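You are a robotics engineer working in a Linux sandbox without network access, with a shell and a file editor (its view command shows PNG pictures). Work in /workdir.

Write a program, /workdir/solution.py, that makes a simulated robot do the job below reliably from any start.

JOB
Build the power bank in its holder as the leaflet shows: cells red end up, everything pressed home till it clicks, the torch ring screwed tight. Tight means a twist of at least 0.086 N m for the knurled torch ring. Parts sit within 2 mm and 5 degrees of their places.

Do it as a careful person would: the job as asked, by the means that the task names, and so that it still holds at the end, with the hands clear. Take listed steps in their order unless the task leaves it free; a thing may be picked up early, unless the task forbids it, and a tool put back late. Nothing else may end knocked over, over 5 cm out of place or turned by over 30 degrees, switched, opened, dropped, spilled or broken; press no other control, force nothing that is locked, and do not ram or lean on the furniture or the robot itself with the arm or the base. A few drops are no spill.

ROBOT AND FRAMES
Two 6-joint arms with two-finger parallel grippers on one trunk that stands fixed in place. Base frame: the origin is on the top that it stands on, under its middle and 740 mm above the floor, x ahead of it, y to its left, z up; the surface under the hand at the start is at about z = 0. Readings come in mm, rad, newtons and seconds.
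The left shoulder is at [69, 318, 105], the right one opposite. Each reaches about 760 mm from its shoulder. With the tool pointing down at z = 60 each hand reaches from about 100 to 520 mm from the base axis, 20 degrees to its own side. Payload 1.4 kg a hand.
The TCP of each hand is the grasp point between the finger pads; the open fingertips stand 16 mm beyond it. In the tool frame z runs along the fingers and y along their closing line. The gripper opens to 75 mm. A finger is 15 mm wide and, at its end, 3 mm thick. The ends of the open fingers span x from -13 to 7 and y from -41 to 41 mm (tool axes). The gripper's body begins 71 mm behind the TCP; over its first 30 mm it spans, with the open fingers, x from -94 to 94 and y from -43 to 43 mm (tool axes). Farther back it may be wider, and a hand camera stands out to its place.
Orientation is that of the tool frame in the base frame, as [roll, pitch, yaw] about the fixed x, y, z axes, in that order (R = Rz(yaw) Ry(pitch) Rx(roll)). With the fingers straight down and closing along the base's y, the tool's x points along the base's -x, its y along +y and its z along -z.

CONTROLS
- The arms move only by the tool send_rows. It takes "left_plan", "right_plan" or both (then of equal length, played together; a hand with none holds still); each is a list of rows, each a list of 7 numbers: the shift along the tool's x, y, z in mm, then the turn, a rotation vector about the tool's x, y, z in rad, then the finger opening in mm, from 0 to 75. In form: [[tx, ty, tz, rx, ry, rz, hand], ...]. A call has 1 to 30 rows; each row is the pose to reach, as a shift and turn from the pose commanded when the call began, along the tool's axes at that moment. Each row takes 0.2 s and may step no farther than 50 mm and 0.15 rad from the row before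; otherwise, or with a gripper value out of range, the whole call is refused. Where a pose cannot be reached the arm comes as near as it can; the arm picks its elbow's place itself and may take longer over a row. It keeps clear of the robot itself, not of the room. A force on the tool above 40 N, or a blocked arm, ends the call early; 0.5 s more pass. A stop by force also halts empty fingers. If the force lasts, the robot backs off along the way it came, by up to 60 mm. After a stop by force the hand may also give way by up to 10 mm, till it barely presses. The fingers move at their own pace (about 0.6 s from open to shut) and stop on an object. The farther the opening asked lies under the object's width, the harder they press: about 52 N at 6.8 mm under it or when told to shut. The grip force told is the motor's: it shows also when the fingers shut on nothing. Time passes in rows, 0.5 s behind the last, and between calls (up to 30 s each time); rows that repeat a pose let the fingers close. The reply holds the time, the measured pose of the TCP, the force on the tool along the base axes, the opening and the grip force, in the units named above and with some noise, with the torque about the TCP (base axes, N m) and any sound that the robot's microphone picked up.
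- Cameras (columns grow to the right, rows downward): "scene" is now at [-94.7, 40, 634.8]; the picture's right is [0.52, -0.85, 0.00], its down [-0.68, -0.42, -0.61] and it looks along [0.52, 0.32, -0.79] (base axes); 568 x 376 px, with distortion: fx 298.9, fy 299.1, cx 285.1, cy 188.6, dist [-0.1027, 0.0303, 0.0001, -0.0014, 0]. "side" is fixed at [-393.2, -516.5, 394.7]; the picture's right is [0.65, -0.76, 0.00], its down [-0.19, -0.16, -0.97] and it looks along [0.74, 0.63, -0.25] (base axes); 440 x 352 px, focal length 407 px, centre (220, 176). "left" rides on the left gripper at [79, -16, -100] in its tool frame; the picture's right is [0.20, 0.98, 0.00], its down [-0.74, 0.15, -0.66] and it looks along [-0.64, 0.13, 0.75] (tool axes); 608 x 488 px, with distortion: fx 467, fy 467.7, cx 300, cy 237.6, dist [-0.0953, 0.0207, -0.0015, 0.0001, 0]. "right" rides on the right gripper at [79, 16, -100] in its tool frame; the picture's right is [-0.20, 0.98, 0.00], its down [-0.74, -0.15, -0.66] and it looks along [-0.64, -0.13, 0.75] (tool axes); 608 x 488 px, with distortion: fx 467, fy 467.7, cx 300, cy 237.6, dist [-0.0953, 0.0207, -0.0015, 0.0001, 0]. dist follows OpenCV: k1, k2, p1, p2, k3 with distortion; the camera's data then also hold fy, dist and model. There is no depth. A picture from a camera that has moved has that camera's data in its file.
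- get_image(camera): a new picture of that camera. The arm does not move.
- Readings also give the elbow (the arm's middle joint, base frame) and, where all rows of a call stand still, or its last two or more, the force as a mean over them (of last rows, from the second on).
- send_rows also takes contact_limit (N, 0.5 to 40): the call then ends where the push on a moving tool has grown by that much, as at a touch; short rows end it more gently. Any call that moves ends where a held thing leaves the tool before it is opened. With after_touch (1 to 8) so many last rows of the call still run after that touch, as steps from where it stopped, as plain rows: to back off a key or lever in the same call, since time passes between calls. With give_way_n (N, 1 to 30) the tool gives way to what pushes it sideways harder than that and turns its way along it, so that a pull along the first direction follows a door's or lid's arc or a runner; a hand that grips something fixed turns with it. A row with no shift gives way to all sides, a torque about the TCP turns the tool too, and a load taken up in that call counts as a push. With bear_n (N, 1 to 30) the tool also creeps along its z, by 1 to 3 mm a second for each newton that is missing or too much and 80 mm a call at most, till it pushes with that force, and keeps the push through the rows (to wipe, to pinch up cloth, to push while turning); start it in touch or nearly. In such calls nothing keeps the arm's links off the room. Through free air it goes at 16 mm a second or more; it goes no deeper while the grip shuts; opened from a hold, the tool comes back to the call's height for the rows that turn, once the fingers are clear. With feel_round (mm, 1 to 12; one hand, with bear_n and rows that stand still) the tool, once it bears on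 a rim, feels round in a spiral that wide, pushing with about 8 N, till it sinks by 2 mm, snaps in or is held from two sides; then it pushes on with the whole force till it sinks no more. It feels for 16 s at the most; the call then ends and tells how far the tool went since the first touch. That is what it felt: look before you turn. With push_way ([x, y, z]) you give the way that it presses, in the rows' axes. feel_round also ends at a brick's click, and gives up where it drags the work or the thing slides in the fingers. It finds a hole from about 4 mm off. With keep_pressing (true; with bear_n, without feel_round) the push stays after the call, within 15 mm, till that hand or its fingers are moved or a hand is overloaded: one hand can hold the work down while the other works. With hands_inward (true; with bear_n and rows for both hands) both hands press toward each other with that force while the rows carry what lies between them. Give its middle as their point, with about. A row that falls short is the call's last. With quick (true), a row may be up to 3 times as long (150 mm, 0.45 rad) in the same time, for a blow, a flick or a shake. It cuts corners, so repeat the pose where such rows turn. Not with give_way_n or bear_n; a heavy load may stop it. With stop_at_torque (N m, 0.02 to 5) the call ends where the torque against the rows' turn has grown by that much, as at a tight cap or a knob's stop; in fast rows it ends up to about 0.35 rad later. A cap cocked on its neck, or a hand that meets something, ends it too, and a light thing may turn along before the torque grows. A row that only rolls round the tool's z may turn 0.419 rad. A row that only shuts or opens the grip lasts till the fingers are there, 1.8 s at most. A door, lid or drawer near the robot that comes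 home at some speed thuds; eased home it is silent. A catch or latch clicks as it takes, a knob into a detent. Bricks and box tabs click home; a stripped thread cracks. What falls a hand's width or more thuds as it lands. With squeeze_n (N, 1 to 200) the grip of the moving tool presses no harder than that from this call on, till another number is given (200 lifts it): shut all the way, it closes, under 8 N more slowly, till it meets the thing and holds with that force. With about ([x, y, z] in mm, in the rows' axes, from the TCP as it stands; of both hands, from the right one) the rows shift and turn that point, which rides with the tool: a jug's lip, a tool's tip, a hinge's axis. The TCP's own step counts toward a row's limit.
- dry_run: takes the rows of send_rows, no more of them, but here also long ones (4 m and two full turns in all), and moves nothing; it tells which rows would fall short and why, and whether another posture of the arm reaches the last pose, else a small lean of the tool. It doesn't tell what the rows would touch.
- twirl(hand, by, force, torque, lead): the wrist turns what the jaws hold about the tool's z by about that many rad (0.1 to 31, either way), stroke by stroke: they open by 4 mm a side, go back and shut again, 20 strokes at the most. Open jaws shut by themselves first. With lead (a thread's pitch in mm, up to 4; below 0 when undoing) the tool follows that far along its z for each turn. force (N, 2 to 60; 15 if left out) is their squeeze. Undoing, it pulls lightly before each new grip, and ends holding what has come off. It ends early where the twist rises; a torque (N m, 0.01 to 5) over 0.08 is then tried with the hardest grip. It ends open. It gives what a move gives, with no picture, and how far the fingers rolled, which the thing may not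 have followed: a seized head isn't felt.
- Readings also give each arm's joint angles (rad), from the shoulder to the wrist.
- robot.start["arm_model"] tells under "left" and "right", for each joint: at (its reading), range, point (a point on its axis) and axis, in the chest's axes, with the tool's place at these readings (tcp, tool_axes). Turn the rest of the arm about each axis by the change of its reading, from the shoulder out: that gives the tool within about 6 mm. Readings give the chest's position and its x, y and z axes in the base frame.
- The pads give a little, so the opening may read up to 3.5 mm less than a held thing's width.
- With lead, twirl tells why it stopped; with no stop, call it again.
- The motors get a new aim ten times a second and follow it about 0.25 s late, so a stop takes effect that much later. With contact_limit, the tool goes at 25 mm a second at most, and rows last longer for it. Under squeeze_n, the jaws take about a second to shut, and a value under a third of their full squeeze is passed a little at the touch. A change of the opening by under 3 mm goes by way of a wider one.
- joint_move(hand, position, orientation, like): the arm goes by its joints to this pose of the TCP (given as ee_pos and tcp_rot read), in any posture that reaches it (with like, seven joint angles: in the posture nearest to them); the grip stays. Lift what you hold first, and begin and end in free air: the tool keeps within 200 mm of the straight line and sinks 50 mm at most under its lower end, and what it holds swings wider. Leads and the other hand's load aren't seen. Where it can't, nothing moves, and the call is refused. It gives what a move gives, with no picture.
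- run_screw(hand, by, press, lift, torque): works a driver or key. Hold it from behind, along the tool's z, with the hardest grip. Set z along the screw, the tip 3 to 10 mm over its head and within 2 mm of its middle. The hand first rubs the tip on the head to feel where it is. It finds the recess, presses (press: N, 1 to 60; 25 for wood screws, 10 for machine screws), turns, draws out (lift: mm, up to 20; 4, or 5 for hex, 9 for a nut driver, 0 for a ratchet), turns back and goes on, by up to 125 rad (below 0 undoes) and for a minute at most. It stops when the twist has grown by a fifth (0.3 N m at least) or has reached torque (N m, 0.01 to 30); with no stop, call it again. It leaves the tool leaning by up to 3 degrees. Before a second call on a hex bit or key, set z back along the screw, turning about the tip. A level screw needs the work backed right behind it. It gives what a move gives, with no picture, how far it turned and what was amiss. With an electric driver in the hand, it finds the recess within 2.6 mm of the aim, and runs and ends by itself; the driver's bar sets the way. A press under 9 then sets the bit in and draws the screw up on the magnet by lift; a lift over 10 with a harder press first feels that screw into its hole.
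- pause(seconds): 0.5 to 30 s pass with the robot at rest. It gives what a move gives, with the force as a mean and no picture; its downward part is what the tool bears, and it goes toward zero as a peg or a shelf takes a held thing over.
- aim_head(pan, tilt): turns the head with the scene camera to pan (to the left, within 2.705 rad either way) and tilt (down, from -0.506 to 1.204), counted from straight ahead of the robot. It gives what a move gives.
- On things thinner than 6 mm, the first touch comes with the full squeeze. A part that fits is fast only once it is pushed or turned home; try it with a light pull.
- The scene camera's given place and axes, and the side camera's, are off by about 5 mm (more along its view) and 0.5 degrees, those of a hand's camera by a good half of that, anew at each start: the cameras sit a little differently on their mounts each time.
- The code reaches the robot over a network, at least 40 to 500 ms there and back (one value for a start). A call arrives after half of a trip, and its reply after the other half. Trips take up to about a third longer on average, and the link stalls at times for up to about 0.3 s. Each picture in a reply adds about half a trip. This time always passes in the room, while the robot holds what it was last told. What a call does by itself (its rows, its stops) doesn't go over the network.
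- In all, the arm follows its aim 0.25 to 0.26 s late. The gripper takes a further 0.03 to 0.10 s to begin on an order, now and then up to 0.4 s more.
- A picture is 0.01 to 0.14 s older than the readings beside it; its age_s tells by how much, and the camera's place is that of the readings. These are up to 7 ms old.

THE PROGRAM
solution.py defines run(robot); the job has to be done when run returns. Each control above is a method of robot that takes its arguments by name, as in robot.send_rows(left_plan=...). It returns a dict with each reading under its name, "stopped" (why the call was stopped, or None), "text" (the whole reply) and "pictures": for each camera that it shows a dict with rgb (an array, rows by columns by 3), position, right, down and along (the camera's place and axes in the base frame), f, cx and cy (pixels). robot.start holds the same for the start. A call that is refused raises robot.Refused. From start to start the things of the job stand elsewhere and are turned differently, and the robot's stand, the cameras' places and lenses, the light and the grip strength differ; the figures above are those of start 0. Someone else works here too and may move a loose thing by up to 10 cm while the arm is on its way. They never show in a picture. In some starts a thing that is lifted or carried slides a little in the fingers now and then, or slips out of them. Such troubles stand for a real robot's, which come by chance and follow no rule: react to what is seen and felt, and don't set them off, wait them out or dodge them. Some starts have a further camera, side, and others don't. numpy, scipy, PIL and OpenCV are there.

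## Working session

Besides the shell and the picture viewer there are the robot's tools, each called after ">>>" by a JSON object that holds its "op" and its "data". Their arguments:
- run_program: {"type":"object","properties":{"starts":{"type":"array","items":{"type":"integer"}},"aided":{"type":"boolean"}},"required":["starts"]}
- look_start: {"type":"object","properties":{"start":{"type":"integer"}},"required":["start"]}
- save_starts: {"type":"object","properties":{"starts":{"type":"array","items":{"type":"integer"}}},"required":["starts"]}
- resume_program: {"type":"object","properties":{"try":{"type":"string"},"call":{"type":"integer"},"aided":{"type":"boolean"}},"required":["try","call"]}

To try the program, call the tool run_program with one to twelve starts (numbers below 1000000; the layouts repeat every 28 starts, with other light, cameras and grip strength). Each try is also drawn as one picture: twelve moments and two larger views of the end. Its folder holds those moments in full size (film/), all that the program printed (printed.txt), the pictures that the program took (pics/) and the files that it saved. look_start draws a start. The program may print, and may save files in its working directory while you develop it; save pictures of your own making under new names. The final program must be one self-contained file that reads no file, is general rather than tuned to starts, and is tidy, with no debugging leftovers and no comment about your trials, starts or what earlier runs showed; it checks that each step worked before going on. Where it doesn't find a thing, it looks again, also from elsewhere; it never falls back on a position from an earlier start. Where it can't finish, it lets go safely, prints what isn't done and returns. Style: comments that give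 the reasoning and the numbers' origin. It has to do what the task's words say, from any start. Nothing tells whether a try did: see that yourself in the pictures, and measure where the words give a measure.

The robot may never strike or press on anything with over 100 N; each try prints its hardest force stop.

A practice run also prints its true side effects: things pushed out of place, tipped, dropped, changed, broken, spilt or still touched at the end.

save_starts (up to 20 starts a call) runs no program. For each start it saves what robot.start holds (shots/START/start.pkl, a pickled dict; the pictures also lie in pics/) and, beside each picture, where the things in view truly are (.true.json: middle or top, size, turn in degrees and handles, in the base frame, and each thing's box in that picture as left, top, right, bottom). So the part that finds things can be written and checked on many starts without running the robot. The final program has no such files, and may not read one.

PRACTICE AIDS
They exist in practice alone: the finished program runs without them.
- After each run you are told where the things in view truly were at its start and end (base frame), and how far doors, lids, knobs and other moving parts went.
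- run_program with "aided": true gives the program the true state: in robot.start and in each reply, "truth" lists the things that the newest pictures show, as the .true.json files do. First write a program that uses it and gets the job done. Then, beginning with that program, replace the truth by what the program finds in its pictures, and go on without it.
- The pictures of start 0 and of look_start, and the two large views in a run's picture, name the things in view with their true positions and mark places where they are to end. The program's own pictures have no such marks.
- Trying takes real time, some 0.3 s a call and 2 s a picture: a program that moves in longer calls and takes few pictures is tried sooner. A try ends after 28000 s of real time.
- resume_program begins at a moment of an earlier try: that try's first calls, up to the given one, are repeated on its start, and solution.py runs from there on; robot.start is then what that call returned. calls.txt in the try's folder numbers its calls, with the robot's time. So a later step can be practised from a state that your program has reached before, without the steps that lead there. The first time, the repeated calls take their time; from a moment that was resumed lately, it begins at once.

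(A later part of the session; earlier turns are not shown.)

```bash
cd /workdir && wc -l src/*.py dev/*.py && cat src/70_job.py
```

```text
   143 src/10_kin.py
   172 src/20_cam.py
   151 src/30_parts.py
   135 src/40_arm.py
   328 src/45_move.py
   120 src/50_find.py
   269 src/55_bench.py
   227 src/60_plan.py
   254 src/70_job.py
    37 dev/base.py
    65 dev/collect.py
    17 dev/e1.py
    50 dev/e2.py
    38 dev/e3.py
    60 dev/e4.py
    74 dev/ex.py
    35 dev/fric.py
     2 dev/full.py
    17 dev/play.py
     7 dev/s1.py
    22 dev/s2.py
    14 dev/survey.py
     2 dev/top.py
  2239 total


# ----------------------------------------------------------------------------
# The job.
# ----------------------------------------------------------------------------
# A step of the leaflet. Heights are those of the part's underside over the table: where it is stopped if it misses
# (entries), how much deeper it can go while held, and where it ends. force makes it click; 0 if it only lies there.
# Last come where the fingertips can press on it: their places along it, its height there and their opening.
Step = collections.namedtuple("Step", "kind entries depth seat force spots top opening")
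STEPS = (Step(BLUE_PLATE, (20.8,), 0, 11, 0, (10.5, -31.5, 31.5), 2, 0),
         Step(GREY_SPACER, (18.2,), 4, 13, 12, (10.5, -31.5, 31.5), 10, 0),
         *[Step(CELL, (23,), 3, 13, 16, (0, 0), 64, 0)] * CELL.count,
         Step(ORANGE_SPACER, (77.5,), 3.5, 70.5, 14, (10.5, -31.5, 31.5), 10, 16),
         Step(RED_PLATE, (85.5,), 2.7, 80.5, 0, (10.5, -31.5, 31.5), 2, 16),
         Step(BOARD, (85.5,), 2.5, 83, 14, (10.5, -10.5), 6, 0),
         Step(SLEEVE, (80.5, 18.2), 4, 13, 14, (), 80, 0),
         Step(COVER, (91,), 4, 87, 12, (0, 0), 18, 20),
         Step(REFLECTOR, (105,), 4, 95, 10, (0, 0), 10, 0),
         Step(RING, (105,), 4, 98, 0, (), 12, 0))
# Where to aim (mm along and across) if a part does not go in. The camera is least sure along its line of sight.
RETRIES = ((0, 0), (0, 0), (1.2, 0), (-1.2, 0), (0, 1.2), (0, -1.2), (2.2, 0), (-2.2, 0))


class Job(Handler):
    def places(self, step):
        """Where a step's part belongs, in the holder's frame, in each way that the hand may face."""
        if step.kind is CELL:
            # Row by row, away from the camera first, so that no cell hides the next one's foot.
            free = [at for at in GRID if all(apart(shift(*at), thing.pose) > 9 for thing in self.built if thing.kind is CELL)]
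            return [flat(*min(free, key=lambda at: (at[1], -way * at[0])), step.seat, yaw) for way, yaw in ((1, 0), (-1, np.pi))]
        place = shift(z=step.seat)
        if step.kind in (RED_PLATE, BOARD):  # they go on the pins of the orange spacer, which sways with the cells
            spacer = next(thing.pose for thing in self.built if thing.kind is ORANGE_SPACER)
            place = flat(*spacer[:2, 3], step.seat, yaw_of(spacer))
        return self.turnings(step.kind, [place])

    def look_past(self, arm):
        """Measures both the work and the held thing in one picture."""
        self.weigh_up(arm)
        self.fix(arm, arm.view)

    def peek(self, arm, goal):
        """A large part hides the work under it. So the hand first stops aside, where edges that run both ways show."""
        over = shift(z=max(14, self.stack + 9 - goal[2, 3])) @ goal

        def shown(offset):
            camera = inv(self.holder) @ over @ shift(*offset) @ inv(arm.held) @ arm.model.mount
            edges = self.work_edges(camera[:3, 3])
            edges = edges[arm.view.sees(arm.view.project(apply(inv(camera), edges[:, :3])), 8)]
            return min(24, *(edges[:, 6:8] ** 2).sum(0)) - np.hypot(*offset) / 25

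        for offset in sorted(itertools.product((0, -25, -50, -75), (0, -45, 45, -65, 65, -85, 85)), key=shown, reverse=True):
            T = over @ shift(*offset) @ inv(arm.held)
            if arm.room(T) > -0.1 and arm.travel(arm.aloft(arm.leaning(T), over[2, 3], arm.load), self.ceiling):
                self.look_past(arm)
                break
        arm.follow([arm.aloft(arm.leaning(over @ inv(arm.held)), over[2, 3], arm.load)], 0.6)

    def enter(self, arm, goal, depth):
        """Brings the held part over goal and lowers it by depth beyond. Raises if it will not go in."""
        kind = arm.thing.kind
        for offset in RETRIES:
            aim = goal @ shift(*offset)
            for _ in range(3):
                arm.follow([arm.above(aim @ inv(arm.held), 5.5)], 0.25)
                self.look_past(arm)
                trimmed = arm.local @ arm.model.tool(arm.q + arm.need(arm.held, aim)[0]) @ arm.held
                if tilt_of(inv(aim) @ trimmed) < 1.2 * DEG and self.sunk(arm, goal) < -1.5:
                    break
                log(" tilted", tilt_of(inv(aim) @ trimmed) / DEG, self.sunk(arm, goal))  #D
            arm.line_up(arm.held, aim, 0.45, (3 if kind.round else 0.35) * DEG)
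            arm.lower(arm.held, aim @ shift(z=-depth), free=False)
            if self.sunk(arm, goal) < 0.6 * depth and not arm.clicked:
                arm.push(4, TIP, 1)
            log(" entered", vec(inv(goal) @ arm.pose @ arm.held), arm.clicked)  #D
            if self.sunk(arm, goal) > 0.45 * depth or arm.clicked or not depth:
                return
            log(" MISSED")  #D
            arm.lower(arm.held, aim @ shift(z=4), free=False)
        raise Trouble(f"the {kind.name} does not go in")

    @staticmethod
    def sunk(arm, goal):
        return goal[2, 3] - (arm.pose @ arm.held)[2, 3]

    def touch(self, arm, spot, opening=0):
        """Sets the fingertips on a spot, given in the holder's frame. Gives the pose that they were to take."""
        goal = flat(*apply(self.holder, spot), yaw_of(arm.pose @ DOWN)) @ DOWN
        arm.straight(shift(z=goal[2, 3] + 8 - (arm.pose @ TIP)[2, 3]) @ arm.pose, pace=0.3)
        arm.opening = opening
        arm.follow([arm.above(goal @ inv(TIP), 6)], 0.3)
        arm.line_up(TIP, goal, 1.5, 5 * DEG)
        arm.lower(TIP, shift(z=-1.5) @ goal, free=False)
        return goal

    def press(self, arm, step, place, proud):
        """Presses on a part, here and there and each time harder, till it clicks."""
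        for count, along in enumerate(step.spots):
            self.touch(arm, apply(place, (along, 0, step.top + proud)), step.opening)
            before = arm.pose @ TIP  #D
            arm.push(max(step.force, 4) * (1 + 0.3 * count), TIP, (arm.pose @ TIP)[2, 3] - step.seat - step.top)
            log(" pressed", (inv(self.holder) @ before)[:3, 3], "to", (inv(self.holder) @ arm.pose @ TIP)[:3, 3], arm.clicked)  #D
            if arm.clicked:
                break

    def view_work(self, arm, place, top):
        """A picture of the work from above a place in it, with the hand empty."""
        over = flat(*(self.holder @ place)[:2, 3], top, yaw_of(arm.pose @ DOWN))
        picture = self.look_over(arm, over @ hold_at(-20, 0), top)
        self.fix(arm, picture)
        return picture

    def locate(self, picture, part):
        """A part's pose in the holder's frame as the picture shows it, or None if it is not there."""
        kind, guess = part.kind, inv(picture.pose) @ self.holder @ part.pose
        edges, prior = (cell_top_edges, spread(5, 5, 0.1, 0.1, 0.1, 1)) if kind is CELL else (kind.edges, spread(2, 2, 3, 3, 3, 2))
        fit = max((Fit(picture, edges, guess, prior, reaches, guess @ shift(z=z))
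                   for z, reaches in ((0, (5, 3, 2)), (0, (14, 8, 5, 3, 2)), (5, (14, 8, 5, 3, 2)))), key=lambda fit: fit.count)
        keep(self.busy, picture, kind.name, fit=fit.pose)  #D
        log(" measure", kind.name, round(fit.share, 2), vec(inv(guess) @ fit.pose), truly(self.holder @ part.pose, kind) if kind is not CELL else "")  #D
        return part.pose @ inv(guess) @ fit.pose if fit.share > 0.5 else None

    def sits(self, arm, part):
        """Looks at a part in the work. Tells whether it sits in its place, and gives its pose."""
        seen = self.locate(self.view_work(arm, part.pose, part.pose[2, 3] + part.kind.size[2]), part)
        return seen is not None and np.linalg.norm((seen - part.pose)[:3, 3]) < 1.8 and tilt_of(seen) < 3 * DEG, seen

    def set_in(self, arm, step, place):
        """Brings the held part into its place, pushes it home if the fingers have room, and lets go.
        Gives how far it then stands proud."""
        kind = step.kind
        goals = [self.holder @ place @ shift(z=entry - step.seat) for entry in step.entries]
        neighbours = [(place - thing.pose)[:2, 3] for thing in self.built if kind is thing.kind and apart(place, thing.pose) < 25]
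        if step.entries[0] > 60:
            self.peek(arm, goals[0])
        else:  # a cell comes down 4 mm clear of its neighbours, as the gap between them is only 3 mm
            self.travel(arm, arm.leaning(self.holder @ shift(*sum(neighbours, np.zeros(2)) / 5, 14) @ inv(self.holder) @ goals[0] @ inv(arm.held)))
        arm.clicked = False
        for goal in goals:
            if self.sunk(arm, goal) < -20:
                arm.straight(shift(z=9) @ goal @ inv(arm.held), pace=0.3, free=False)
            self.enter(arm, goal, step.depth)
        if step.force and kind is not REFLECTOR and not any(abs(way[1]) > 10 for way in neighbours):
            for force in (step.force, 1.5 * step.force):
                arm.push(force, arm.held @ shift(z=kind.tip), -self.sunk(arm, self.holder @ place))
                log(" pushed", force, vec(inv(self.holder @ place) @ arm.pose @ arm.held), arm.clicked)  #D
                if arm.clicked:
                    break
        proud = -self.sunk(arm, self.holder @ place)
        self.let_go(arm, 2.5 if kind is CELL else 12)
        return proud

    def put_in(self, step):
        kind, places = step.kind, self.places(step)
        goals = [self.holder @ place @ shift(z=step.entries[0] - step.seat) for place in places]
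        grip = self.fetch(kind, goals)
        arm, place = grip.arm, next(place for place, goal in zip(places, goals) if goal is grip.goal)
        for _ in range(3):
            proud = self.set_in(arm, step, place)
            part = Thing(kind, place, merit=0)
            self.built.append(part)
            if kind is RING:
                return self.screw(arm, place, proud)
            if step.force and not arm.clicked:
                self.press(arm, step, place, proud)
            if kind is CELL and arm.clicked:
                return  # they are looked at when all are in
            seated, seen = self.sits(arm, part)
            if not seated and seen is not None:
                self.press(arm, step, place, max(0, seen[2, 3] - step.seat) + 30 * tilt_of(seen))
                seated, seen = self.sits(arm, part)
            if seated or arm.clicked:
                part.merit, part.pose = 1, seen if seated and kind is ORANGE_SPACER else place
                return
            self.built.remove(part)
            if seen is None:
                break
            self.things.append(Thing(kind, self.holder @ seen))
            self.pick(self.things[-1], grip._replace(yaw=0))
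        raise Trouble(f"the {kind.name} does not sit in its place")

    def right_cells(self):
        """A cell that was brushed leans in its pocket. The fingertips draw its top back, as the spacer takes only 1.5 mm."""
        arm, cells = self.busy, [thing for thing in self.built if thing.kind is CELL]
        for _ in range(4):
            picture = self.view_work(arm, np.eye(4), 77)
            tops = [(cell.pose, self.locate(picture, cell)) for cell in cells]
            leaning = [(place, seen) for place, seen in tops if seen is not None and apart(place, seen) > 1.2]
            for place, seen in sorted(leaning, key=lambda pair: -apart(*pair)):
                start = self.touch(arm, seen[:3, 3] + (0, 0, 64))
                start[:3, 3] = (arm.pose @ TIP)[:3, 3]
                way, lead = (self.holder @ (place - seen))[:3, 3] * (1, 1, 0), np.zeros(3)
                for _ in range(6):  # the soft wrist gives way, so the aim runs on till the tips have come that far
                    short = way - (arm.pose @ TIP - start)[:3, 3] * (1, 1, 0)
                    log("  drag", way, short)  #D
                    if short @ way < 0.4 * np.linalg.norm(way):
                        break
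                    lead += 1.5 * short / np.linalg.norm(short)
                    arm.straight(shift(*short + lead) @ arm.pose, pace=0.1, free=False, bear=5)
                arm.push(1, TIP, 0)
            if not leaning:
                break

    def screw(self, arm, place, proud):
        height = proud
        for stroke in range(8):
            way = arm.outward(self.holder)[0]
            axis = flat(*(self.holder @ place)[:3, 3], np.arctan2(way[1], way[0]))
            hold = hold_at(0, RING.tip)

            def at(angle, drop=0.0):
                return axis @ flat(0, 0, height - drop, angle * DEG) @ hold

            now = wrap(yaw_of(inv(axis) @ arm.pose @ DOWN)) / DEG
            arm.opening = 50
            arm.follow([arm.joints(at(a)) for a in np.linspace(now, 85, 12)[1:]])
            picture = arm.look()
            self.fix(arm, picture)
            guess = inv(picture.pose) @ axis @ shift(z=height)
            fit = Fit(picture, ring_edges, guess, spread(1, 1, 3, 4, 4, 1), (14, 8, 5, 3, 2))
            keep(arm, picture, RING.name, fit=fit.pose)
            seen = inv(axis) @ picture.pose @ fit.pose
            log(" ring", round(fit.share, 2), vec(seen))
            height = seen[2, 3]
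            arm.line_up(TIP, at(85) @ TIP, 0.7, 4 * DEG)
            if abs((arm.pose - at(85))[2, 3]) > 0.9:
                arm.lower(TIP, at(85) @ TIP)
            arm.grip(0, squeeze_n=7 if stroke < 6 else 12 if stroke < 7 else 20)
            for a0 in (85, 0):
                short = arm.follow([arm.joints(at(a, (85 - a) / 240)) for a in np.linspace(a0, a0 - 85, 9)[1:]], 0.7, free=False, bear=3)
                log("  turned", vec(inv(axis) @ arm.pose @ inv(hold)), "short", short / DEG, arm.reply[arm.hand + "_wrist_torque"], arm.width, arm.reply[arm.hand + "_finger_force"], arm.clicked, "call", self.robot.n)
            arm.grip(50)

    def work(self, steps=STEPS):
        self.find_holder()
        self.take_stock()
        log(' '.join(f"{t.kind.name[:4]}({t.pose[0,3]:.0f},{t.pose[1,3]:.0f},{t.pose[2,3]:.0f};{yaw_of(t.pose)/DEG:.0f})" for k in KINDS for t in self.known(k)))  #D
        pickle.dump((self.holder, [(t.kind.name, t.pose) for t in self.things]), open('things.pkl', 'wb'))  #D
        for step in steps:
            log("===", step.kind.name, "t", self.busy.reply["clock"], "call", self.robot.n)  #D
            count = len(self.built)
            for attempt in range(5):
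                try:
                    if step.kind is ORANGE_SPACER:
                        self.right_cells()
                    self.put_in(step)
                    break
                except Trouble as trouble:
                    log("TROUBLE", trouble, [(f.name, f.lineno) for f in traceback.extract_tb(trouble.__traceback__)])  #D
                    self.recover()
                    del self.built[count:]
                    if attempt == 4:
                        raise
        self.park()
```

```bash
cd /workdir && cat src/60_plan.py
```

```text
# ----------------------------------------------------------------------------
# Picking things up.
# ----------------------------------------------------------------------------
# A way to take a thing: the tool's pose hold counts from the thing's frame turned by yaw, which is to end at goal.
Grip = collections.namedtuple("Grip", "cost arm yaw hold opening goal")


def hold_at(along, height, pitch=0.0):
    """The tool's pose with its fingertips there, closing across the x axis and pitched about the closing line."""
    return shift(along, 0, height) @ turn(1, -pitch) @ DOWN @ shift(z=-TIP[2, 3])


def holds(thing, steep):
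    """The holds on a thing, each with a cost: best in the middle and upright. Steep ones reach farther,
    but the camera then lies too low to guide the thing into its place."""
    kind = thing.kind
    tip = 0.3 if kind.tip < 0 and thing.pose[2, 3] < 7 else kind.tip  # a thin plate that lies flat on the table
    pitches = (0, 10, -10, 20) + (30, 40) * steep
    alongs = (0,) if kind.round else (0, -15, 15) + (-28, 28) * steep
    rolls = (0, -10, 10, -18, 18) if kind is SLEEVE else (0,)  # the tall sleeve rights itself between the pads
    for pitch, along, roll in itertools.product(pitches, alongs, rolls):
        middle = shift(z=(tip + kind.size[2]) / 2)
        hold = middle @ turn(0, roll * DEG) @ inv(middle) @ hold_at(along, tip + 4 * np.sin(pitch * DEG), pitch * DEG)
        if Bench.clearance(apply(hold, BODY), [(np.eye(4), kind.size)]) > 6:
            yield abs(pitch) / 7 + abs(along) / 10 + abs(roll) / 5, hold


def strain(arm, T):
    """A cost for working at this tool pose and just above it, which grows as a joint nears its end."""
    room = min(arm.room(T), arm.room(shift(z=15) @ T))
    return 12 * max(0.0, 0.25 - room) if room > 0.05 and arm.room(shift(*8 * arm.outward(T)[0]) @ shift(z=15) @ T) > 0 else np.inf


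class Handler(Bench):
    def grips(self, thing, goals, steep=False, ignored=None):
        """The ways to take a thing and bring it to one of the goals, the best first."""
        kind, found = thing.kind, []
        boxes = [box for box in self.obstacles(thing, ignored) if self.clearance([thing.pose[:3, 3]], [box]) < 220]
        loose = [other.box for other in self.things if other not in (thing, ignored) and other.kind is not RACK]
        top = kind.corners[kind.corners[:, 2] > 0] * (0.8, 0.6, 1)
        if min(self.clearance(apply(thing.pose @ shift(z=z), top), loose) for z in (2, 6)) < 0:
            return []  # something lies on it
        openings = (OPEN,) if kind is SLEEVE else (kind.size[1] + 16, kind.size[1] + 9)
        for arm, (cost, hold) in itertools.product(self.arms, holds(thing, steep)):
            ends = [strain(arm, goal @ hold) for goal in goals]
            for yaw in np.arange(0, 360, 15 if kind.round else 180) * DEG if min(ends, default=np.inf) < np.inf else ():
                T = thing.pose @ turn(2, yaw) @ hold
                effort = cost + min(ends) + strain(arm, T) + (arm is not self.busy) + 2 * (arm is not self.arms[0])
                for narrow, opening in enumerate(openings if effort < np.inf else ()):
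                    gap = self.clearance(apply(T, np.vstack([finger_points(opening), BODY])), boxes)
                    if gap > 1.5:
                        total = effort + 3 * narrow + 0.1 * max(0, 11 - gap) ** 2 + 0.2 * abs(arm.joints(T)[5])
                        found.append(Grip(total, arm, yaw, hold, opening, goals[np.argmin(ends)]))
        return sorted(found, key=lambda grip: grip.cost)

    def choose(self, thing, grips):
        """The first of the grips at which the robot is not in its own way."""
        for grip in grips[:30]:
            self.use(grip.arm)
            T = thing.pose @ turn(2, grip.yaw) @ grip.hold
            near = [shift(*offset) @ T for offset in ((0, 0, 20), (4, 0, 0), (0, 4, 0), (-4, 0, 0), (0, -4, 0))]
            if grip.arm.can_reach([grip.arm.joints(U) for U in near if grip.arm.room(U) > 0.02], grip.opening, self.ceiling):
                return grip
        return None

    def look_over(self, arm, T, top):
        """A picture from above the tool pose T, moved toward the camera's side to see all of what ends at height top."""
        tip = (T @ TIP)[2, 3]
        rise = max(self.ceiling + 2, top + 28) - tip
        back = T[:3, 0] * (1, 1, 0) * (8 + 0.4 * (tip + rise - top))
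        for U in (shift(*back) @ T, T, shift(*60 * arm.outward(T)[0]) @ T):
            picture = self.visit(arm, arm.aloft(arm.leaning(shift(z=rise) @ U), self.ceiling, BODY))
            if picture:
                return picture
        raise Trouble("the robot itself is in the way")

    def inspect(self, thing, grip):
        """Looks at a thing from near by, as it may have been moved. Tells whether it is still there."""
        picture = self.look_over(grip.arm, thing.pose @ turn(2, grip.yaw) @ grip.hold, thing.pose[2, 3] + thing.kind.size[2])
        before = thing.pose  #D
        there = thing in self.note(picture)
        keep(grip.arm, picture, thing.kind.name, fit=inv(picture.pose) @ thing.pose)  #D
        log(" inspect", there, vec(thing.pose), "moved", (thing.pose - before)[:3, 3], "things", len(self.things))  #D
        if not there and thing in self.things:
            self.things.remove(thing)
        return there

    def pick(self, thing, grip):
        arm, kind = grip.arm, thing.kind
        log(" grip", round(grip.cost, 1), arm.hand, vec(grip.hold @ shift(z=16.6) @ DOWN), grip.opening, "q", arm.joints(thing.pose @ turn(2, grip.yaw) @ grip.hold) / DEG)  #D
        pose = thing.pose @ turn(2, grip.yaw)
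        over = max(12, kind.size[2] - kind.tip + 8)
        self.travel(arm, arm.leaning(shift(z=over) @ pose @ grip.hold), grip.opening)
        picture = arm.look()
        fit = max((Fit(picture, kind.edges, inv(picture.pose) @ pose, leeway(kind), reaches) for reaches in ((8, 5, 3, 2), (20, 12, 6, 3, 2))),
                  key=lambda fit: fit.count)
        keep(arm, picture, kind.name, fit=fit.pose)  #D
        log(" close", round(fit.share, 2), fit.count, vec(inv(pose) @ picture.pose @ fit.pose))  #D
        if fit.share < 0.45:
            raise Trouble(f"the {kind.name} is not where it was")
        pose = picture.pose @ fit.pose
        thing.pose, thing.weight = pose, 0.0
        arm.straight(shift(z=over - 3) @ pose @ grip.hold, pose @ grip.hold, pace=0.25) if over > 20 else arm.straight(pose @ grip.hold, pace=0.2)
        arm.line_up(TIP, pose @ grip.hold @ TIP, 1.5, 2 * DEG)
        if abs((arm.pose - pose @ grip.hold)[2, 3]) > 0.9:
            arm.lower(TIP, pose @ grip.hold @ TIP)
        hold = inv(pose) @ arm.pose
        log(" at", vec(inv(grip.hold) @ hold))  #D
        arm.grip(0, squeeze_n=200)
        if not -4.5 < arm.width - kind.size[1] < 1.5:
            arm.grip(grip.opening)
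            raise Trouble(f"the fingers missed the {kind.name}")
        # The pads centre the thing and turn it square to them.
        along, _, height = apply(hold, (0, 0, TIP[2, 3]))
        arm.thing, arm.held = thing, inv(hold_at(along, height, np.arctan2(hold[0, 2], -hold[2, 2])))
        self.things.remove(thing)
        arm.follow([arm.leaning(shift(z=z) @ arm.pose) for z in (12, 26)], 0.3)
        self.weigh_up(arm)

    def weigh_up(self, arm):
        """Measures how the thing sits in the fingers: it may slide along the pads, or turn between them."""
        kind, picture = arm.thing.kind, arm.look()
        J = twists(shift(z=-12) @ arm.held)
        guess, prior = inv(arm.model.mount) @ arm.held, J.T @ spread(3, 0.3, 2, 1.5, 2, 0.5) @ J
        fit = max((Fit(picture, held_cell_edges if kind is CELL else kind.edges, guess, prior, reaches)
                   for reaches in ((4, 3, 2), (14, 8, 5, 3, 2), (30, 20, 14, 8, 5, 3, 2))), key=lambda fit: fit.count)
        keep(arm, picture, kind.name, fit=fit.pose)  #D
        log(" held", round(fit.share, 2), fit.count, vec(inv(guess) @ fit.pose), arm.width)  #D
        if fit.share > 0.7:
            arm.held = arm.model.mount @ fit.pose
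        blot(picture, apply(inv(arm.model.mount) @ arm.held, kind.corners), 4)
        arm.view = picture

    def free_spots(self, thing, keep_off=()):
        """Poses on the bare table near the holder at which the thing would lie clear of all else, the roomiest first."""
        kind, spots = thing.kind, []
        boxes = self.obstacles() + list(keep_off)
        for x, y in itertools.product(range(-180, 200, 20), range(-280, 300, 20)):
            middle = shift(x, y) @ shift(*self.holder[:2, 3])
            if middle[0, 3] > 130 and self.clearance([middle[:3, 3]], boxes) > kind.size[1] / 2 + 12:
                for yaw in (0,) if kind.round else range(0, 180, 30):
                    gap = self.clearance(apply(middle @ turn(2, yaw * DEG), kind.corners), boxes)
                    if gap > 12:
                        spots.append((np.hypot(x, y) / 10 - min(gap, 32), middle @ turn(2, yaw * DEG)))
        return [spot for _, spot in sorted(spots, key=lambda pair: pair[0])]

    @staticmethod
    def turnings(kind, poses):
        """These poses in all the turns in which a thing of this kind is the same."""
        return [pose @ turn(2, yaw * DEG) for pose in poses for yaw in range(0, 360, 30 if kind.round else 180)]

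    def put_down(self, arm, spot):
        thing = arm.thing
        self.travel(arm, arm.joints(shift(z=12) @ spot @ inv(arm.held)))
        self.weigh_up(arm)
        arm.straight(shift(z=3) @ spot @ inv(arm.held), pace=0.15, free=False)
        arm.push(2, TIP, 5)
        thing.pose, thing.weight = arm.pose @ arm.held, 0.0
        self.things.append(thing)
        self.let_go(arm, 12)

    def let_go(self, arm, wider):
        width, arm.thing = arm.thing.kind.size[1], None
        arm.grip(width + wider)

    def recover(self):
        """After a trouble: notes a thing that fell, gets clear, and puts down what is still held."""
        arm, thing = self.busy, self.busy.thing
        if thing and arm.width < thing.kind.size[1] - 6:
            fell = arm.pose @ arm.held
            thing.pose, thing.weight, arm.thing = flat(*fell[:2, 3], thing.kind.rests[0], yaw_of(fell)), 0.0, None
            self.things.append(thing)
        arm.follow(arm.way_up(arm.q, self.ceiling, arm.load, False), 0.6, free=False)
        if arm.astray:
            arm.learn_aim(5)
        if arm.thing:
            spots = (spot for spot in self.turnings(thing.kind, self.free_spots(thing)) if strain(arm, spot @ inv(arm.held)) < 1
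                     and self.clearance(apply(spot @ inv(arm.held), np.vstack([finger_points(thing.kind.size[1] + 12), BODY])), self.obstacles()) > 8)
            self.put_down(arm, next(spot for spot in spots if arm.can_reach([arm.joints(spot @ inv(arm.held))], 0, self.ceiling)))

    def shift_aside(self, thing, goals):
        """Carries a thing to a free spot; with goals, to one from which it can be brought to them. Tells whether it could."""
        spots = self.free_spots(thing)
        if goals:
            spots = (spot for spot in spots[:150] if any(grip.cost < 6 for grip in self.grips(Thing(thing.kind, spot), goals, ignored=thing)))
        spots = self.turnings(thing.kind, itertools.islice(spots, 20))
        grip = self.choose(thing, self.grips(thing, spots, steep=True))
        if grip and self.inspect(thing, grip):
            again = self.choose(thing, [other for other in self.grips(thing, spots, steep=True) if other.arm is grip.arm])
            if again:
                self.pick(thing, again)
                self.put_down(again.arm, again.goal)
            return bool(again)
        return bool(grip)

    def make_way(self, thing, goals):
        """Does something about a thing that cannot be brought to its goal as it lies."""
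        log(" make way", thing.kind.name)  #D
        for other in sorted(self.things, key=lambda other: apart(other.pose, thing.pose))[1:5]:
            if other.kind is not RACK and not self.grips(thing, [thing.pose], True) and self.grips(thing, goals, True, other):
                if self.shift_aside(other, None):
                    return
        if not self.shift_aside(thing, goals):
            raise Trouble(f"the {thing.kind.name} cannot be gripped where it lies")

    def fetch(self, kind, goals):
        """Takes up a thing of this kind so that it can be brought to one of the goals. Gives the grip."""
        near = self.holder
        for _ in range(6):
            self.search(kind, near)
            if not self.known(kind):
                raise Trouble(f"no {kind.name} was found")
            options = [(thing, self.grips(thing, goals)) for thing in self.known(kind)]
            options.sort(key=lambda pair: (pair[1][0].cost if pair[1] else 50) + 5 * pair[0].tries + apart(pair[0].pose, self.holder) / 200)
            thing, grips = options[0]
            near, thing.tries = thing.pose, thing.tries + 1
            grip = self.choose(thing, grips)
            if grip is None:
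                self.make_way(thing, goals)
            elif self.inspect(thing, grip):
                grip = self.choose(thing, [other for other in self.grips(thing, goals) if other.arm is grip.arm])
                if grip:
                    self.pick(thing, grip)
                    return grip
        raise Trouble(f"the {kind.name} could not be picked up")
```

```bash
cd /workdir && cat src/45_move.py
```

```text
# ----------------------------------------------------------------------------
# Moving one arm.
# ----------------------------------------------------------------------------
TIP = shift(2, 0, 16.6)  # the fingers' lowest point, with which they press
PARKED = np.array([0, -50, 5, -60, 0, 0]) * DEG  # leaning back, out of the scene camera's view and the other arm's way
WRIST = shift(-44, 0, -240)  # the end of the forearm, in the tool's frame
# The gripper's body (as the task gives it), its camera and its wrist, as points in the tool's frame.
BODY = np.array([(x, y, z) for x in range(-94, 12, 21) for y in range(-44, 45, 22) for z in (-71, -101)]
                + [(x, y, z) for x, z in ((45, -100), (70, -95), (94, -86), (105, -105), (75, -135)) for y in range(-42, 43, 21)]
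                + [(-44 + 42 * np.cos(a), 42 * np.sin(a), z) for a in np.arange(8) * np.pi / 4 for z in (-140, -190)])


@functools.lru_cache(maxsize=None)
def finger_points(opening):
    outline = np.vstack([FINGER, FINGER[:2] + [(0, 14, 0), (0, 4, 0)], FINGER_ROOT])
    pairs = ((1, 0), (7, 6), (7, 3), (2, 4), (3, 4), (4, 5), (5, 10))
    points = np.vstack([np.linspace(outline[a], outline[b], 6) for a, b in pairs]) + (0, opening / 2, 0)
    return np.vstack([points, points * (1, -1, 1)])


class Trouble(Exception):
    """A step did not go as planned."""


class Arm:
    # How far a joint's aim has to lie beyond it before friction lets it follow (measured by stepping to and fro).
    STICK = np.array([0.45, 0.7, 0.6, 0.66, 0.62, 0.55]) * DEG
    # How far a motor reads ahead of its link while it pulls, as the hand's camera shows.
    WIND_UP = np.array([0.14, 0, 0, 0.15, 0.11, 0.04]) * DEG
    STIFFNESS = np.array([90, 90, 90, 10, 10, 10])  # N m per rad, measured by pressing on the holder

    def __init__(self, robot, hand):
        self.robot, self.hand = robot, hand
        self.model = ArmModel(hand)
        self.clicked = False  # whether a part was heard to snap home
        self.aim = None  # the joints of the commanded pose
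        self.astray = True  # whether the commanded pose is only roughly known, as after a stop
        self.read(robot.start)
        self.opening = OPEN
        self.aloft_opening = None  # a height, and the opening that the fingers are to take when they get there
        self.lags = []  # of each free move: the joints, the way each went last, and how far it stayed behind its aim
        self.local = np.eye(4)  # what the last pictures of the work add to the model
        self.sure = None  # the inverse covariance of that
        self.thing, self.held = None, None  # what the fingers hold, and its pose in the tool's frame
        self.view = None  # the last picture of that, with it masked

    def read(self, reply, swung=0):
        """Takes the joints from both their own readings and the tool's, which are rounded apart.
        swung is the way in which the first joint has just been turned."""
        self.reply = reply
        q = read_joints(reply, self.hand)
        *frames, tool = joint_frames(self.hand, q)
        J = np.column_stack([twists(inv(tool) @ T)[:, 3 + axis] for T, axis in zip(frames, JOINT_AXIS)])
        JW = J.T @ spread(0.18, 0.18, 0.18, 0.04, 0.04, 0.04)
        q += np.linalg.solve(JW @ J + np.eye(6) / (0.04 * DEG) ** 2, JW @ to_vec(inv(tool) @ read_pose(reply, self.hand)))
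        if not self.astray:
            q -= self.WIND_UP * np.r_[swung, np.tanh((self.aim - q)[1:] / (0.5 * DEG))]
            if not swung:  # its motor bears no weight and wanders in the play, while the arm stays put
                q[0] = np.clip(self.q[0], q[0] - 0.25 * DEG, q[0] + 0.25 * DEG)
        self.q = q
        self.width = reply[self.hand + "_grip_width"]
        self.clicked |= any(word in str(reply.get("heard")) for word in ("snap", "click"))

    @property
    def pose(self):
        return self.local @ self.model.tool(self.q)

    @property
    def load(self):
        """The hand and what it holds, as points in the tool's frame."""
        return np.vstack([finger_points(self.opening), BODY] + ([apply(self.held, self.thing.kind.corners)] if self.thing else []))

    def friction(self, q):
        """For each joint near the posture q: the lead of its aim that makes up for its weight, and the lead that
        overcomes its friction. Fitted to the moves so far, near and recent ones counting most."""
        if not self.lags:
            return np.zeros(6), self.STICK
        at, way, lag = np.array(self.lags[-80:]).transpose(1, 0, 2)
        near = 0.02 + np.exp(-(((at - q) / [1.5, 0.25, 0.25, 0.3, 0.3, 0.6]) ** 2).sum(1) / 2)
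        weight = (near * 0.96 ** np.arange(len(near))[::-1])[:, None] * abs(way)
        n, cross = weight.sum(0), (weight * way).sum(0)
        a, b = (weight * (lag - way * self.STICK)).sum(0), (weight * (way * lag - self.STICK)).sum(0)
        det = (n + 0.3) * (n + 1) - cross ** 2
        return (a * (n + 1) - b * cross) / det, self.STICK + (b * (n + 0.3) - a * cross) / det

    def room(self, T):
        """How far (rad) the nearest joint is from its end at this tool pose; below 0 out of reach."""
        q = self.model.joints(inv(self.local) @ T)
        return -1.0 if q is None else min((q - JOINT_LOW).min(), (JOINT_HIGH - q).min())

    def joints(self, T):
        if self.room(T) < 0.015:
            raise Trouble("a pose is out of reach")
        return self.model.joints(inv(self.local) @ T)

    def learn_aim(self, rise=0.0):
        """Rows count from the commanded pose, which is not told; a joint_move to where the tool is sets it."""
        T = shift(z=rise) @ tool_at(self.hand, self.q + self.friction(self.q)[0])
        self.read(self.robot.joint_move(hand=self.hand, position=T[:3, 3].tolist(),
                                        orientation=Rotation.from_matrix(T[:3, :3]).as_euler("xyz").tolist(),
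                                        like=list(self.reply[self.hand + "_joint angles"])))
        self.aim, self.astray = joints_for(self.hand, T), False

    def rows(self, aims):
        origin, rows, last = inv(tool_at(self.hand, self.aim)), [], np.zeros(3)
        for q in aims:
            v = to_vec(origin @ tool_at(self.hand, q))
            beyond = v[3:] * (1 - 2 * np.pi / max(np.linalg.norm(v[3:]), 1e-9))  # the same turn, counted past a half turn
            last = v[3:] if np.linalg.norm(last) < 2 else min(v[3:], beyond, key=lambda w: np.linalg.norm(w - last))
            rows.append([*v[:3].tolist(), *last.tolist(), float(self.opening)])
        return {self.hand + "_plan": rows}

    def send(self, aims, swung=0, **options):
        """Plays joint aims, one a row."""
        for first in range(0, len(aims), 30):
            plan = self.rows(aims[first:first + 30])
            for q, row in zip(aims[first:], *plan.values()):
                if self.aloft_opening and (self.model.tool(q) @ TIP)[2, 3] > self.aloft_opening[0]:
                    self.opening, self.aloft_opening = self.aloft_opening[1], None
                row[6] = float(self.opening)
            reply = self.robot.send_rows(**plan, **options)
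            self.aim = aims[first:first + 30][-1]
            self.read(reply, swung)
            stopped = reply["stopped"] or next((key for key in reply if "out of reach" in key), None)
            if stopped:
                self.aim, self.astray = self.q, True
                raise Trouble("the arm was stopped: " + str(stopped))

    def allows(self, path, then=()):
        """Whether the robot, which keeps clear of itself, would follow this path and then take these postures."""
        picked = np.unique(np.linspace(0, len(path) - 1, 22).round().astype(int))
        try:
            return not any("fall short" in key for key in self.robot.dry_run(**self.rows([path[i] for i in picked] + list(then))))
        except self.robot.Refused:
            return False

    def steps(self, a, path, pace=1.0):
        """Splits a path of joint angles into rows; at pace 1 they keep under the limits of 50 mm and 0.15 rad
        by what the friction's lead may add."""
        rows = []
        for b in path:
            poses = [tool_at(self.hand, a + (b - a) * t) for t in np.linspace(0, 1, 7)]
            moves = np.array([to_vec(inv(T) @ U) for T, U in zip(poses, poses[1:])])
            longest = max(np.linalg.norm(moves[:, :3], axis=1).max() / 44, np.linalg.norm(moves[:, 3:], axis=1).max() / 0.135)
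            count = int(6 * longest / pace) + 1
            rows += [a + (b - a) * i / count for i in range(1, count + 1)]
            a = b
        return rows

    def follow(self, path, pace=1.0, free=True, bear=0.0):
        """Moves through a list of joint readings, each joint's aim leading it by what its friction takes.
        free says that the tool touches nothing, so that the friction can be learnt from the move;
        bear is a force with which the fingertips press down meanwhile. Gives how far each joint fell short."""
        rows = np.array(self.steps(self.q, path, pace))
        moves = np.diff(np.vstack([self.q, rows]), axis=0)
        ways = np.sign(moves) * (abs(moves) > 1e-4)
        for before, way in zip(ways, ways[1:]):  # a joint that has arrived keeps half its lead, so its play stays taken up
            way += 0.5 * np.sign(before) * (way == 0)
        rest, stick = self.friction(rows[-1])
        slack = rows + rest + ([bear * self.per_newton(q, TIP) for q in rows] if bear else 0)
        aims = list(slack + ways * stick)
        if abs(moves[-1]).max() > 0.03:  # ease out, lest the arm overshoot
            aims.insert(-1, aims[-1] - 0.25 * moves[-1])
        if len(aims) == 1:  # the robot ignores steps under a millimetre, so take a run-up within the friction
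            aims.insert(0, slack[0] - moves[0] - 0.3 * ways[0] * stick)
        last = aims[-1]
        aims += [last] * 2 + [slack[-1] + 0.45 * np.sign(ways[-1]) * stick]  # wait for the arm, then slacken so that it cannot creep
        self.send(self.steps(self.aim, aims, 1.09), np.sign(ways[-1, 0]))
        if free:
            self.lags.append((self.q, np.trunc(ways[-1]), last - np.clip(self.q, rows[-1] - 0.6 * DEG, rows[-1] + 0.6 * DEG)))
        LOG[-1][3]['follow'] = (rows[-1], self.q, moves[-1], last - rows[-1], self.hand, free)  #D
        return rows[-1] - self.q

    def straight(self, *poses, **options):
        """Moves along straight lines through these true poses."""
        path, T = [], self.pose
        for U in poses:
            v = to_vec(inv(T) @ U)
            count = int(np.linalg.norm(v[:3]) / 20) + 1
            path += [self.joints(T @ from_vec(v * i / count)) for i in range(1, count + 1)]
            T = U
        self.follow(path, **options)

    def outward(self, T):
        """The level way from the arm's base to the tool, and the distance."""
        way = (T[:3, 3] - ARM_BASE[self.hand]) * (1, 1, 0)
        return way / np.linalg.norm(way), np.linalg.norm(way)

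    def leaning(self, T):
        """The joints for a pose on the way. Where the arm cannot hold it, the fingers lean outward till it can,
        while the wrist keeps its distance from the arm's base."""
        way = self.outward(T @ WRIST)[0]
        lean = from_vec([0, 0, 0, *np.cross(way, (0, 0, 2 * DEG))])
        for _ in range(40):
            q = self.model.joints(T)
            if q is not None and np.minimum(q - JOINT_LOW, JOINT_HIGH - q)[1:4].min() > 0.05:
                return np.clip(q, JOINT_LOW + 0.03, JOINT_HIGH - 0.03)
            T = shift(*T[:3, 3]) @ lean @ shift(*-T[:3, 3]) @ T
            T = shift(*way * np.clip(170 - self.outward(T @ WRIST)[1], 0, 12)) @ T
        raise Trouble("a pose on the way is out of reach")

    def aloft(self, q, height, load):
        """The joints q, raised if need be till the hand and its load (points in the tool's frame) clear this height."""
        for _ in range(3):
            T = self.model.tool(q)
            rise = height - apply(T, load)[:, 2].min()
            if rise > 1:
                q = self.leaning(shift(z=rise) @ T)
        return q

    def way_up(self, q, height, load, swing):
        """Straight up from q. Before a swing the hand also comes within 400 mm of its base,
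        where it passes what stands at the back of the table."""
        low = apply(self.model.tool(q), load)[:, 2].min()
        path = [q]
        for z in np.linspace(low, height, int(max(height - low, 0) / 22) + 2)[1:] if low < height - 1 else ():
            path.append(self.aloft(path[-1], z, load))
        path += path[-1:] * 2 * (len(path) > 1)  # the arm trails its aim, and would cut the corner
        T = self.model.tool(path[-1])
        way, reach = self.outward(T)
        if swing and low < height + 100 and reach > 400:
            path += [self.aloft(self.leaning(shift(*way * (400 - reach) * t) @ T), height, load) for t in (0.5, 1)]
        return path

    def route(self, goal, height, start=None):
        """A path to the joints goal: up, across above this height, and down."""
        start, load = self.q if start is None else start, self.load
        swing = apart(self.model.tool(goal), self.model.tool(start)) > 80
        up, down = self.way_up(start, height, load, swing), self.way_up(goal, height, load, swing)
        across = [self.aloft(q, height, load) for q in self.steps(up[-1], [down[-1]], 0.9)]
        return up[1:] + across + down[-2::-1]

    def clear_route(self, goal, height, then=()):
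        """A path to the joints goal that the robot allows, as well as the postures after it; else None.
        Where the robot itself is in the way, the wrist turns straight ahead of the arm."""
        path = self.route(goal, height)
        if self.allows(path, then):
            return path
        ends = [self.aloft(q, height + 70 * (self.thing is not None), TIP[None, :3, 3]) for q in (self.q, goal)]
        if max(abs(q[0]) for q in ends) > 0.7:
            ends = [np.r_[np.clip(q[0], -0.7, 0.7), q[1:]] for q in ends]
            path = self.route(ends[0], height) + self.route(ends[1], height, ends[0]) + self.route(goal, height, ends[1])
            if self.allows(path, then):
                return path
        return None

    def can_reach(self, postures, opening, height):
        before, self.opening = self.opening, opening
        path = self.clear_route(postures[0], height, postures[1:])
        self.opening = before
        return path is not None

    def travel(self, goal, height, opening=None):
        """Goes to the joints goal, and sets the fingers to an opening once they are up. Tells whether there was a way."""
        path = self.clear_route(goal, height)
        if path:
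            self.local, self.sure = np.eye(4), None
            self.aloft_opening = None if opening is None else (height - 12, opening)
            self.follow(path)
        return bool(path)

    def above(self, T, height):
        """The joints from which the shoulder alone lowers the tool by that height to the pose T."""
        return self.joints(T) - np.eye(6)[1] * height / (self.outward(T)[1] - 20)

    def need(self, point, goal):
        """What the shoulder and the wrist's joints must do to bring a frame that rides on the tool to goal (place and yaw),
        and how far off it lands (x, y, yaw) by the shoulder alone."""
        level = inv(goal) @ shift(*goal[:3, 3])
        q, free, kept = self.q.copy(), [1, 3, 4, 5], [0, 1, 2, 5]
        for _ in range(3):
            at = self.model.tool(q) @ point @ level
            J = self.model.slopes(q, at)[kept, 6:12]
            q[free] += np.linalg.solve(J[:, free], to_vec(inv(self.local @ at) @ goal @ level)[kept])
        return q - self.q, (J[:, 3:] @ (q - self.q)[3:])[[0, 1, 3]]

    def nudge(self, need, **options):
        """Moves some joints a little, while friction holds the others still."""
        self.follow([self.q + need], 0.12, **options)

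    def line_up(self, point, goal, within, yaw_within):
        """Trims the wrist till the shoulder alone would bring the point to its goal."""
        for tries in range(5):
            need, off = self.need(point, goal)
            if np.hypot(*off[:2]) < within + 0.06 * tries and abs(off[2]) < yaw_within:
                break
            self.nudge(np.where(abs(need) > [9, 9, 9, within / 450, within / 320, 0.7 * yaw_within], need, 0))
        log(" lined", tries, off * [1, 1, 57.3])  #D

    def lower(self, point, goal, within=0.4, tries=1, **options):
        """Lowers the point to its goal's height by the shoulder alone, which keeps it on a known arc."""
        for _ in range(tries):
            self.nudge(self.need(point, goal)[0] * np.eye(6)[1], **options)
            if abs((self.pose @ point)[2, 3] - goal[2, 3]) < within:
                break

    def per_newton(self, q, point):
        """How far each joint's aim has to lie beyond it for a point of the tool to press straight down with 1 N."""
        return -self.model.slopes(q, shift(*(self.model.tool(q) @ point)[:3, 3]))[2, 6:12] / 1000 / self.STIFFNESS

    def push(self, force, point, travel):
        """Presses straight down with a point of the tool, which is expected to sink by travel, and eases off to 2 N.
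        Each joint's aim is set beyond it by just what gives its share of the force, so that the soft wrist
        neither folds nor shoves sideways."""
        end = self.joints(shift(z=-max(travel, 0)) @ self.pose)
        rest, stick = self.friction(end)
        lead = rest + stick * np.clip((end - self.q) / (0.5 * DEG), -1, 1)
        per_newton = self.per_newton(end, point)
        aims = [self.q + lead + t * (end - self.q + force * per_newton) for t in np.arange(1, 6) / 5]
        aims += [aims[-1]] * 3 + [end + rest + f * per_newton for f in (force / 2, 2)]
        self.send(self.steps(self.aim, aims))

    def grip(self, opening, **options):
        self.opening = opening
        self.send([self.aim], **options)

    def look(self):
        """A picture of the hand's camera, placed by the model, with the fingers masked."""
        picture = Picture(self.robot.get_image(camera=self.hand)["pictures"][self.hand])
        picture.pose = self.pose @ self.model.mount
        picture.clear[round(0.83 * picture.height):] = False  # the gripper's rails
        for side in ((1, 1, 1), (1, -1, 1)):
            corners = (np.vstack([FINGER, FINGER_ROOT]) + (0, self.width / 2, 0)) * side
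            for piece in ([0, 1, 2, 3, 4], [0, 4, 5, 6, 7, 8]):
                blot(picture, apply(inv(self.model.mount), corners[piece]), 4)
        return picture
```

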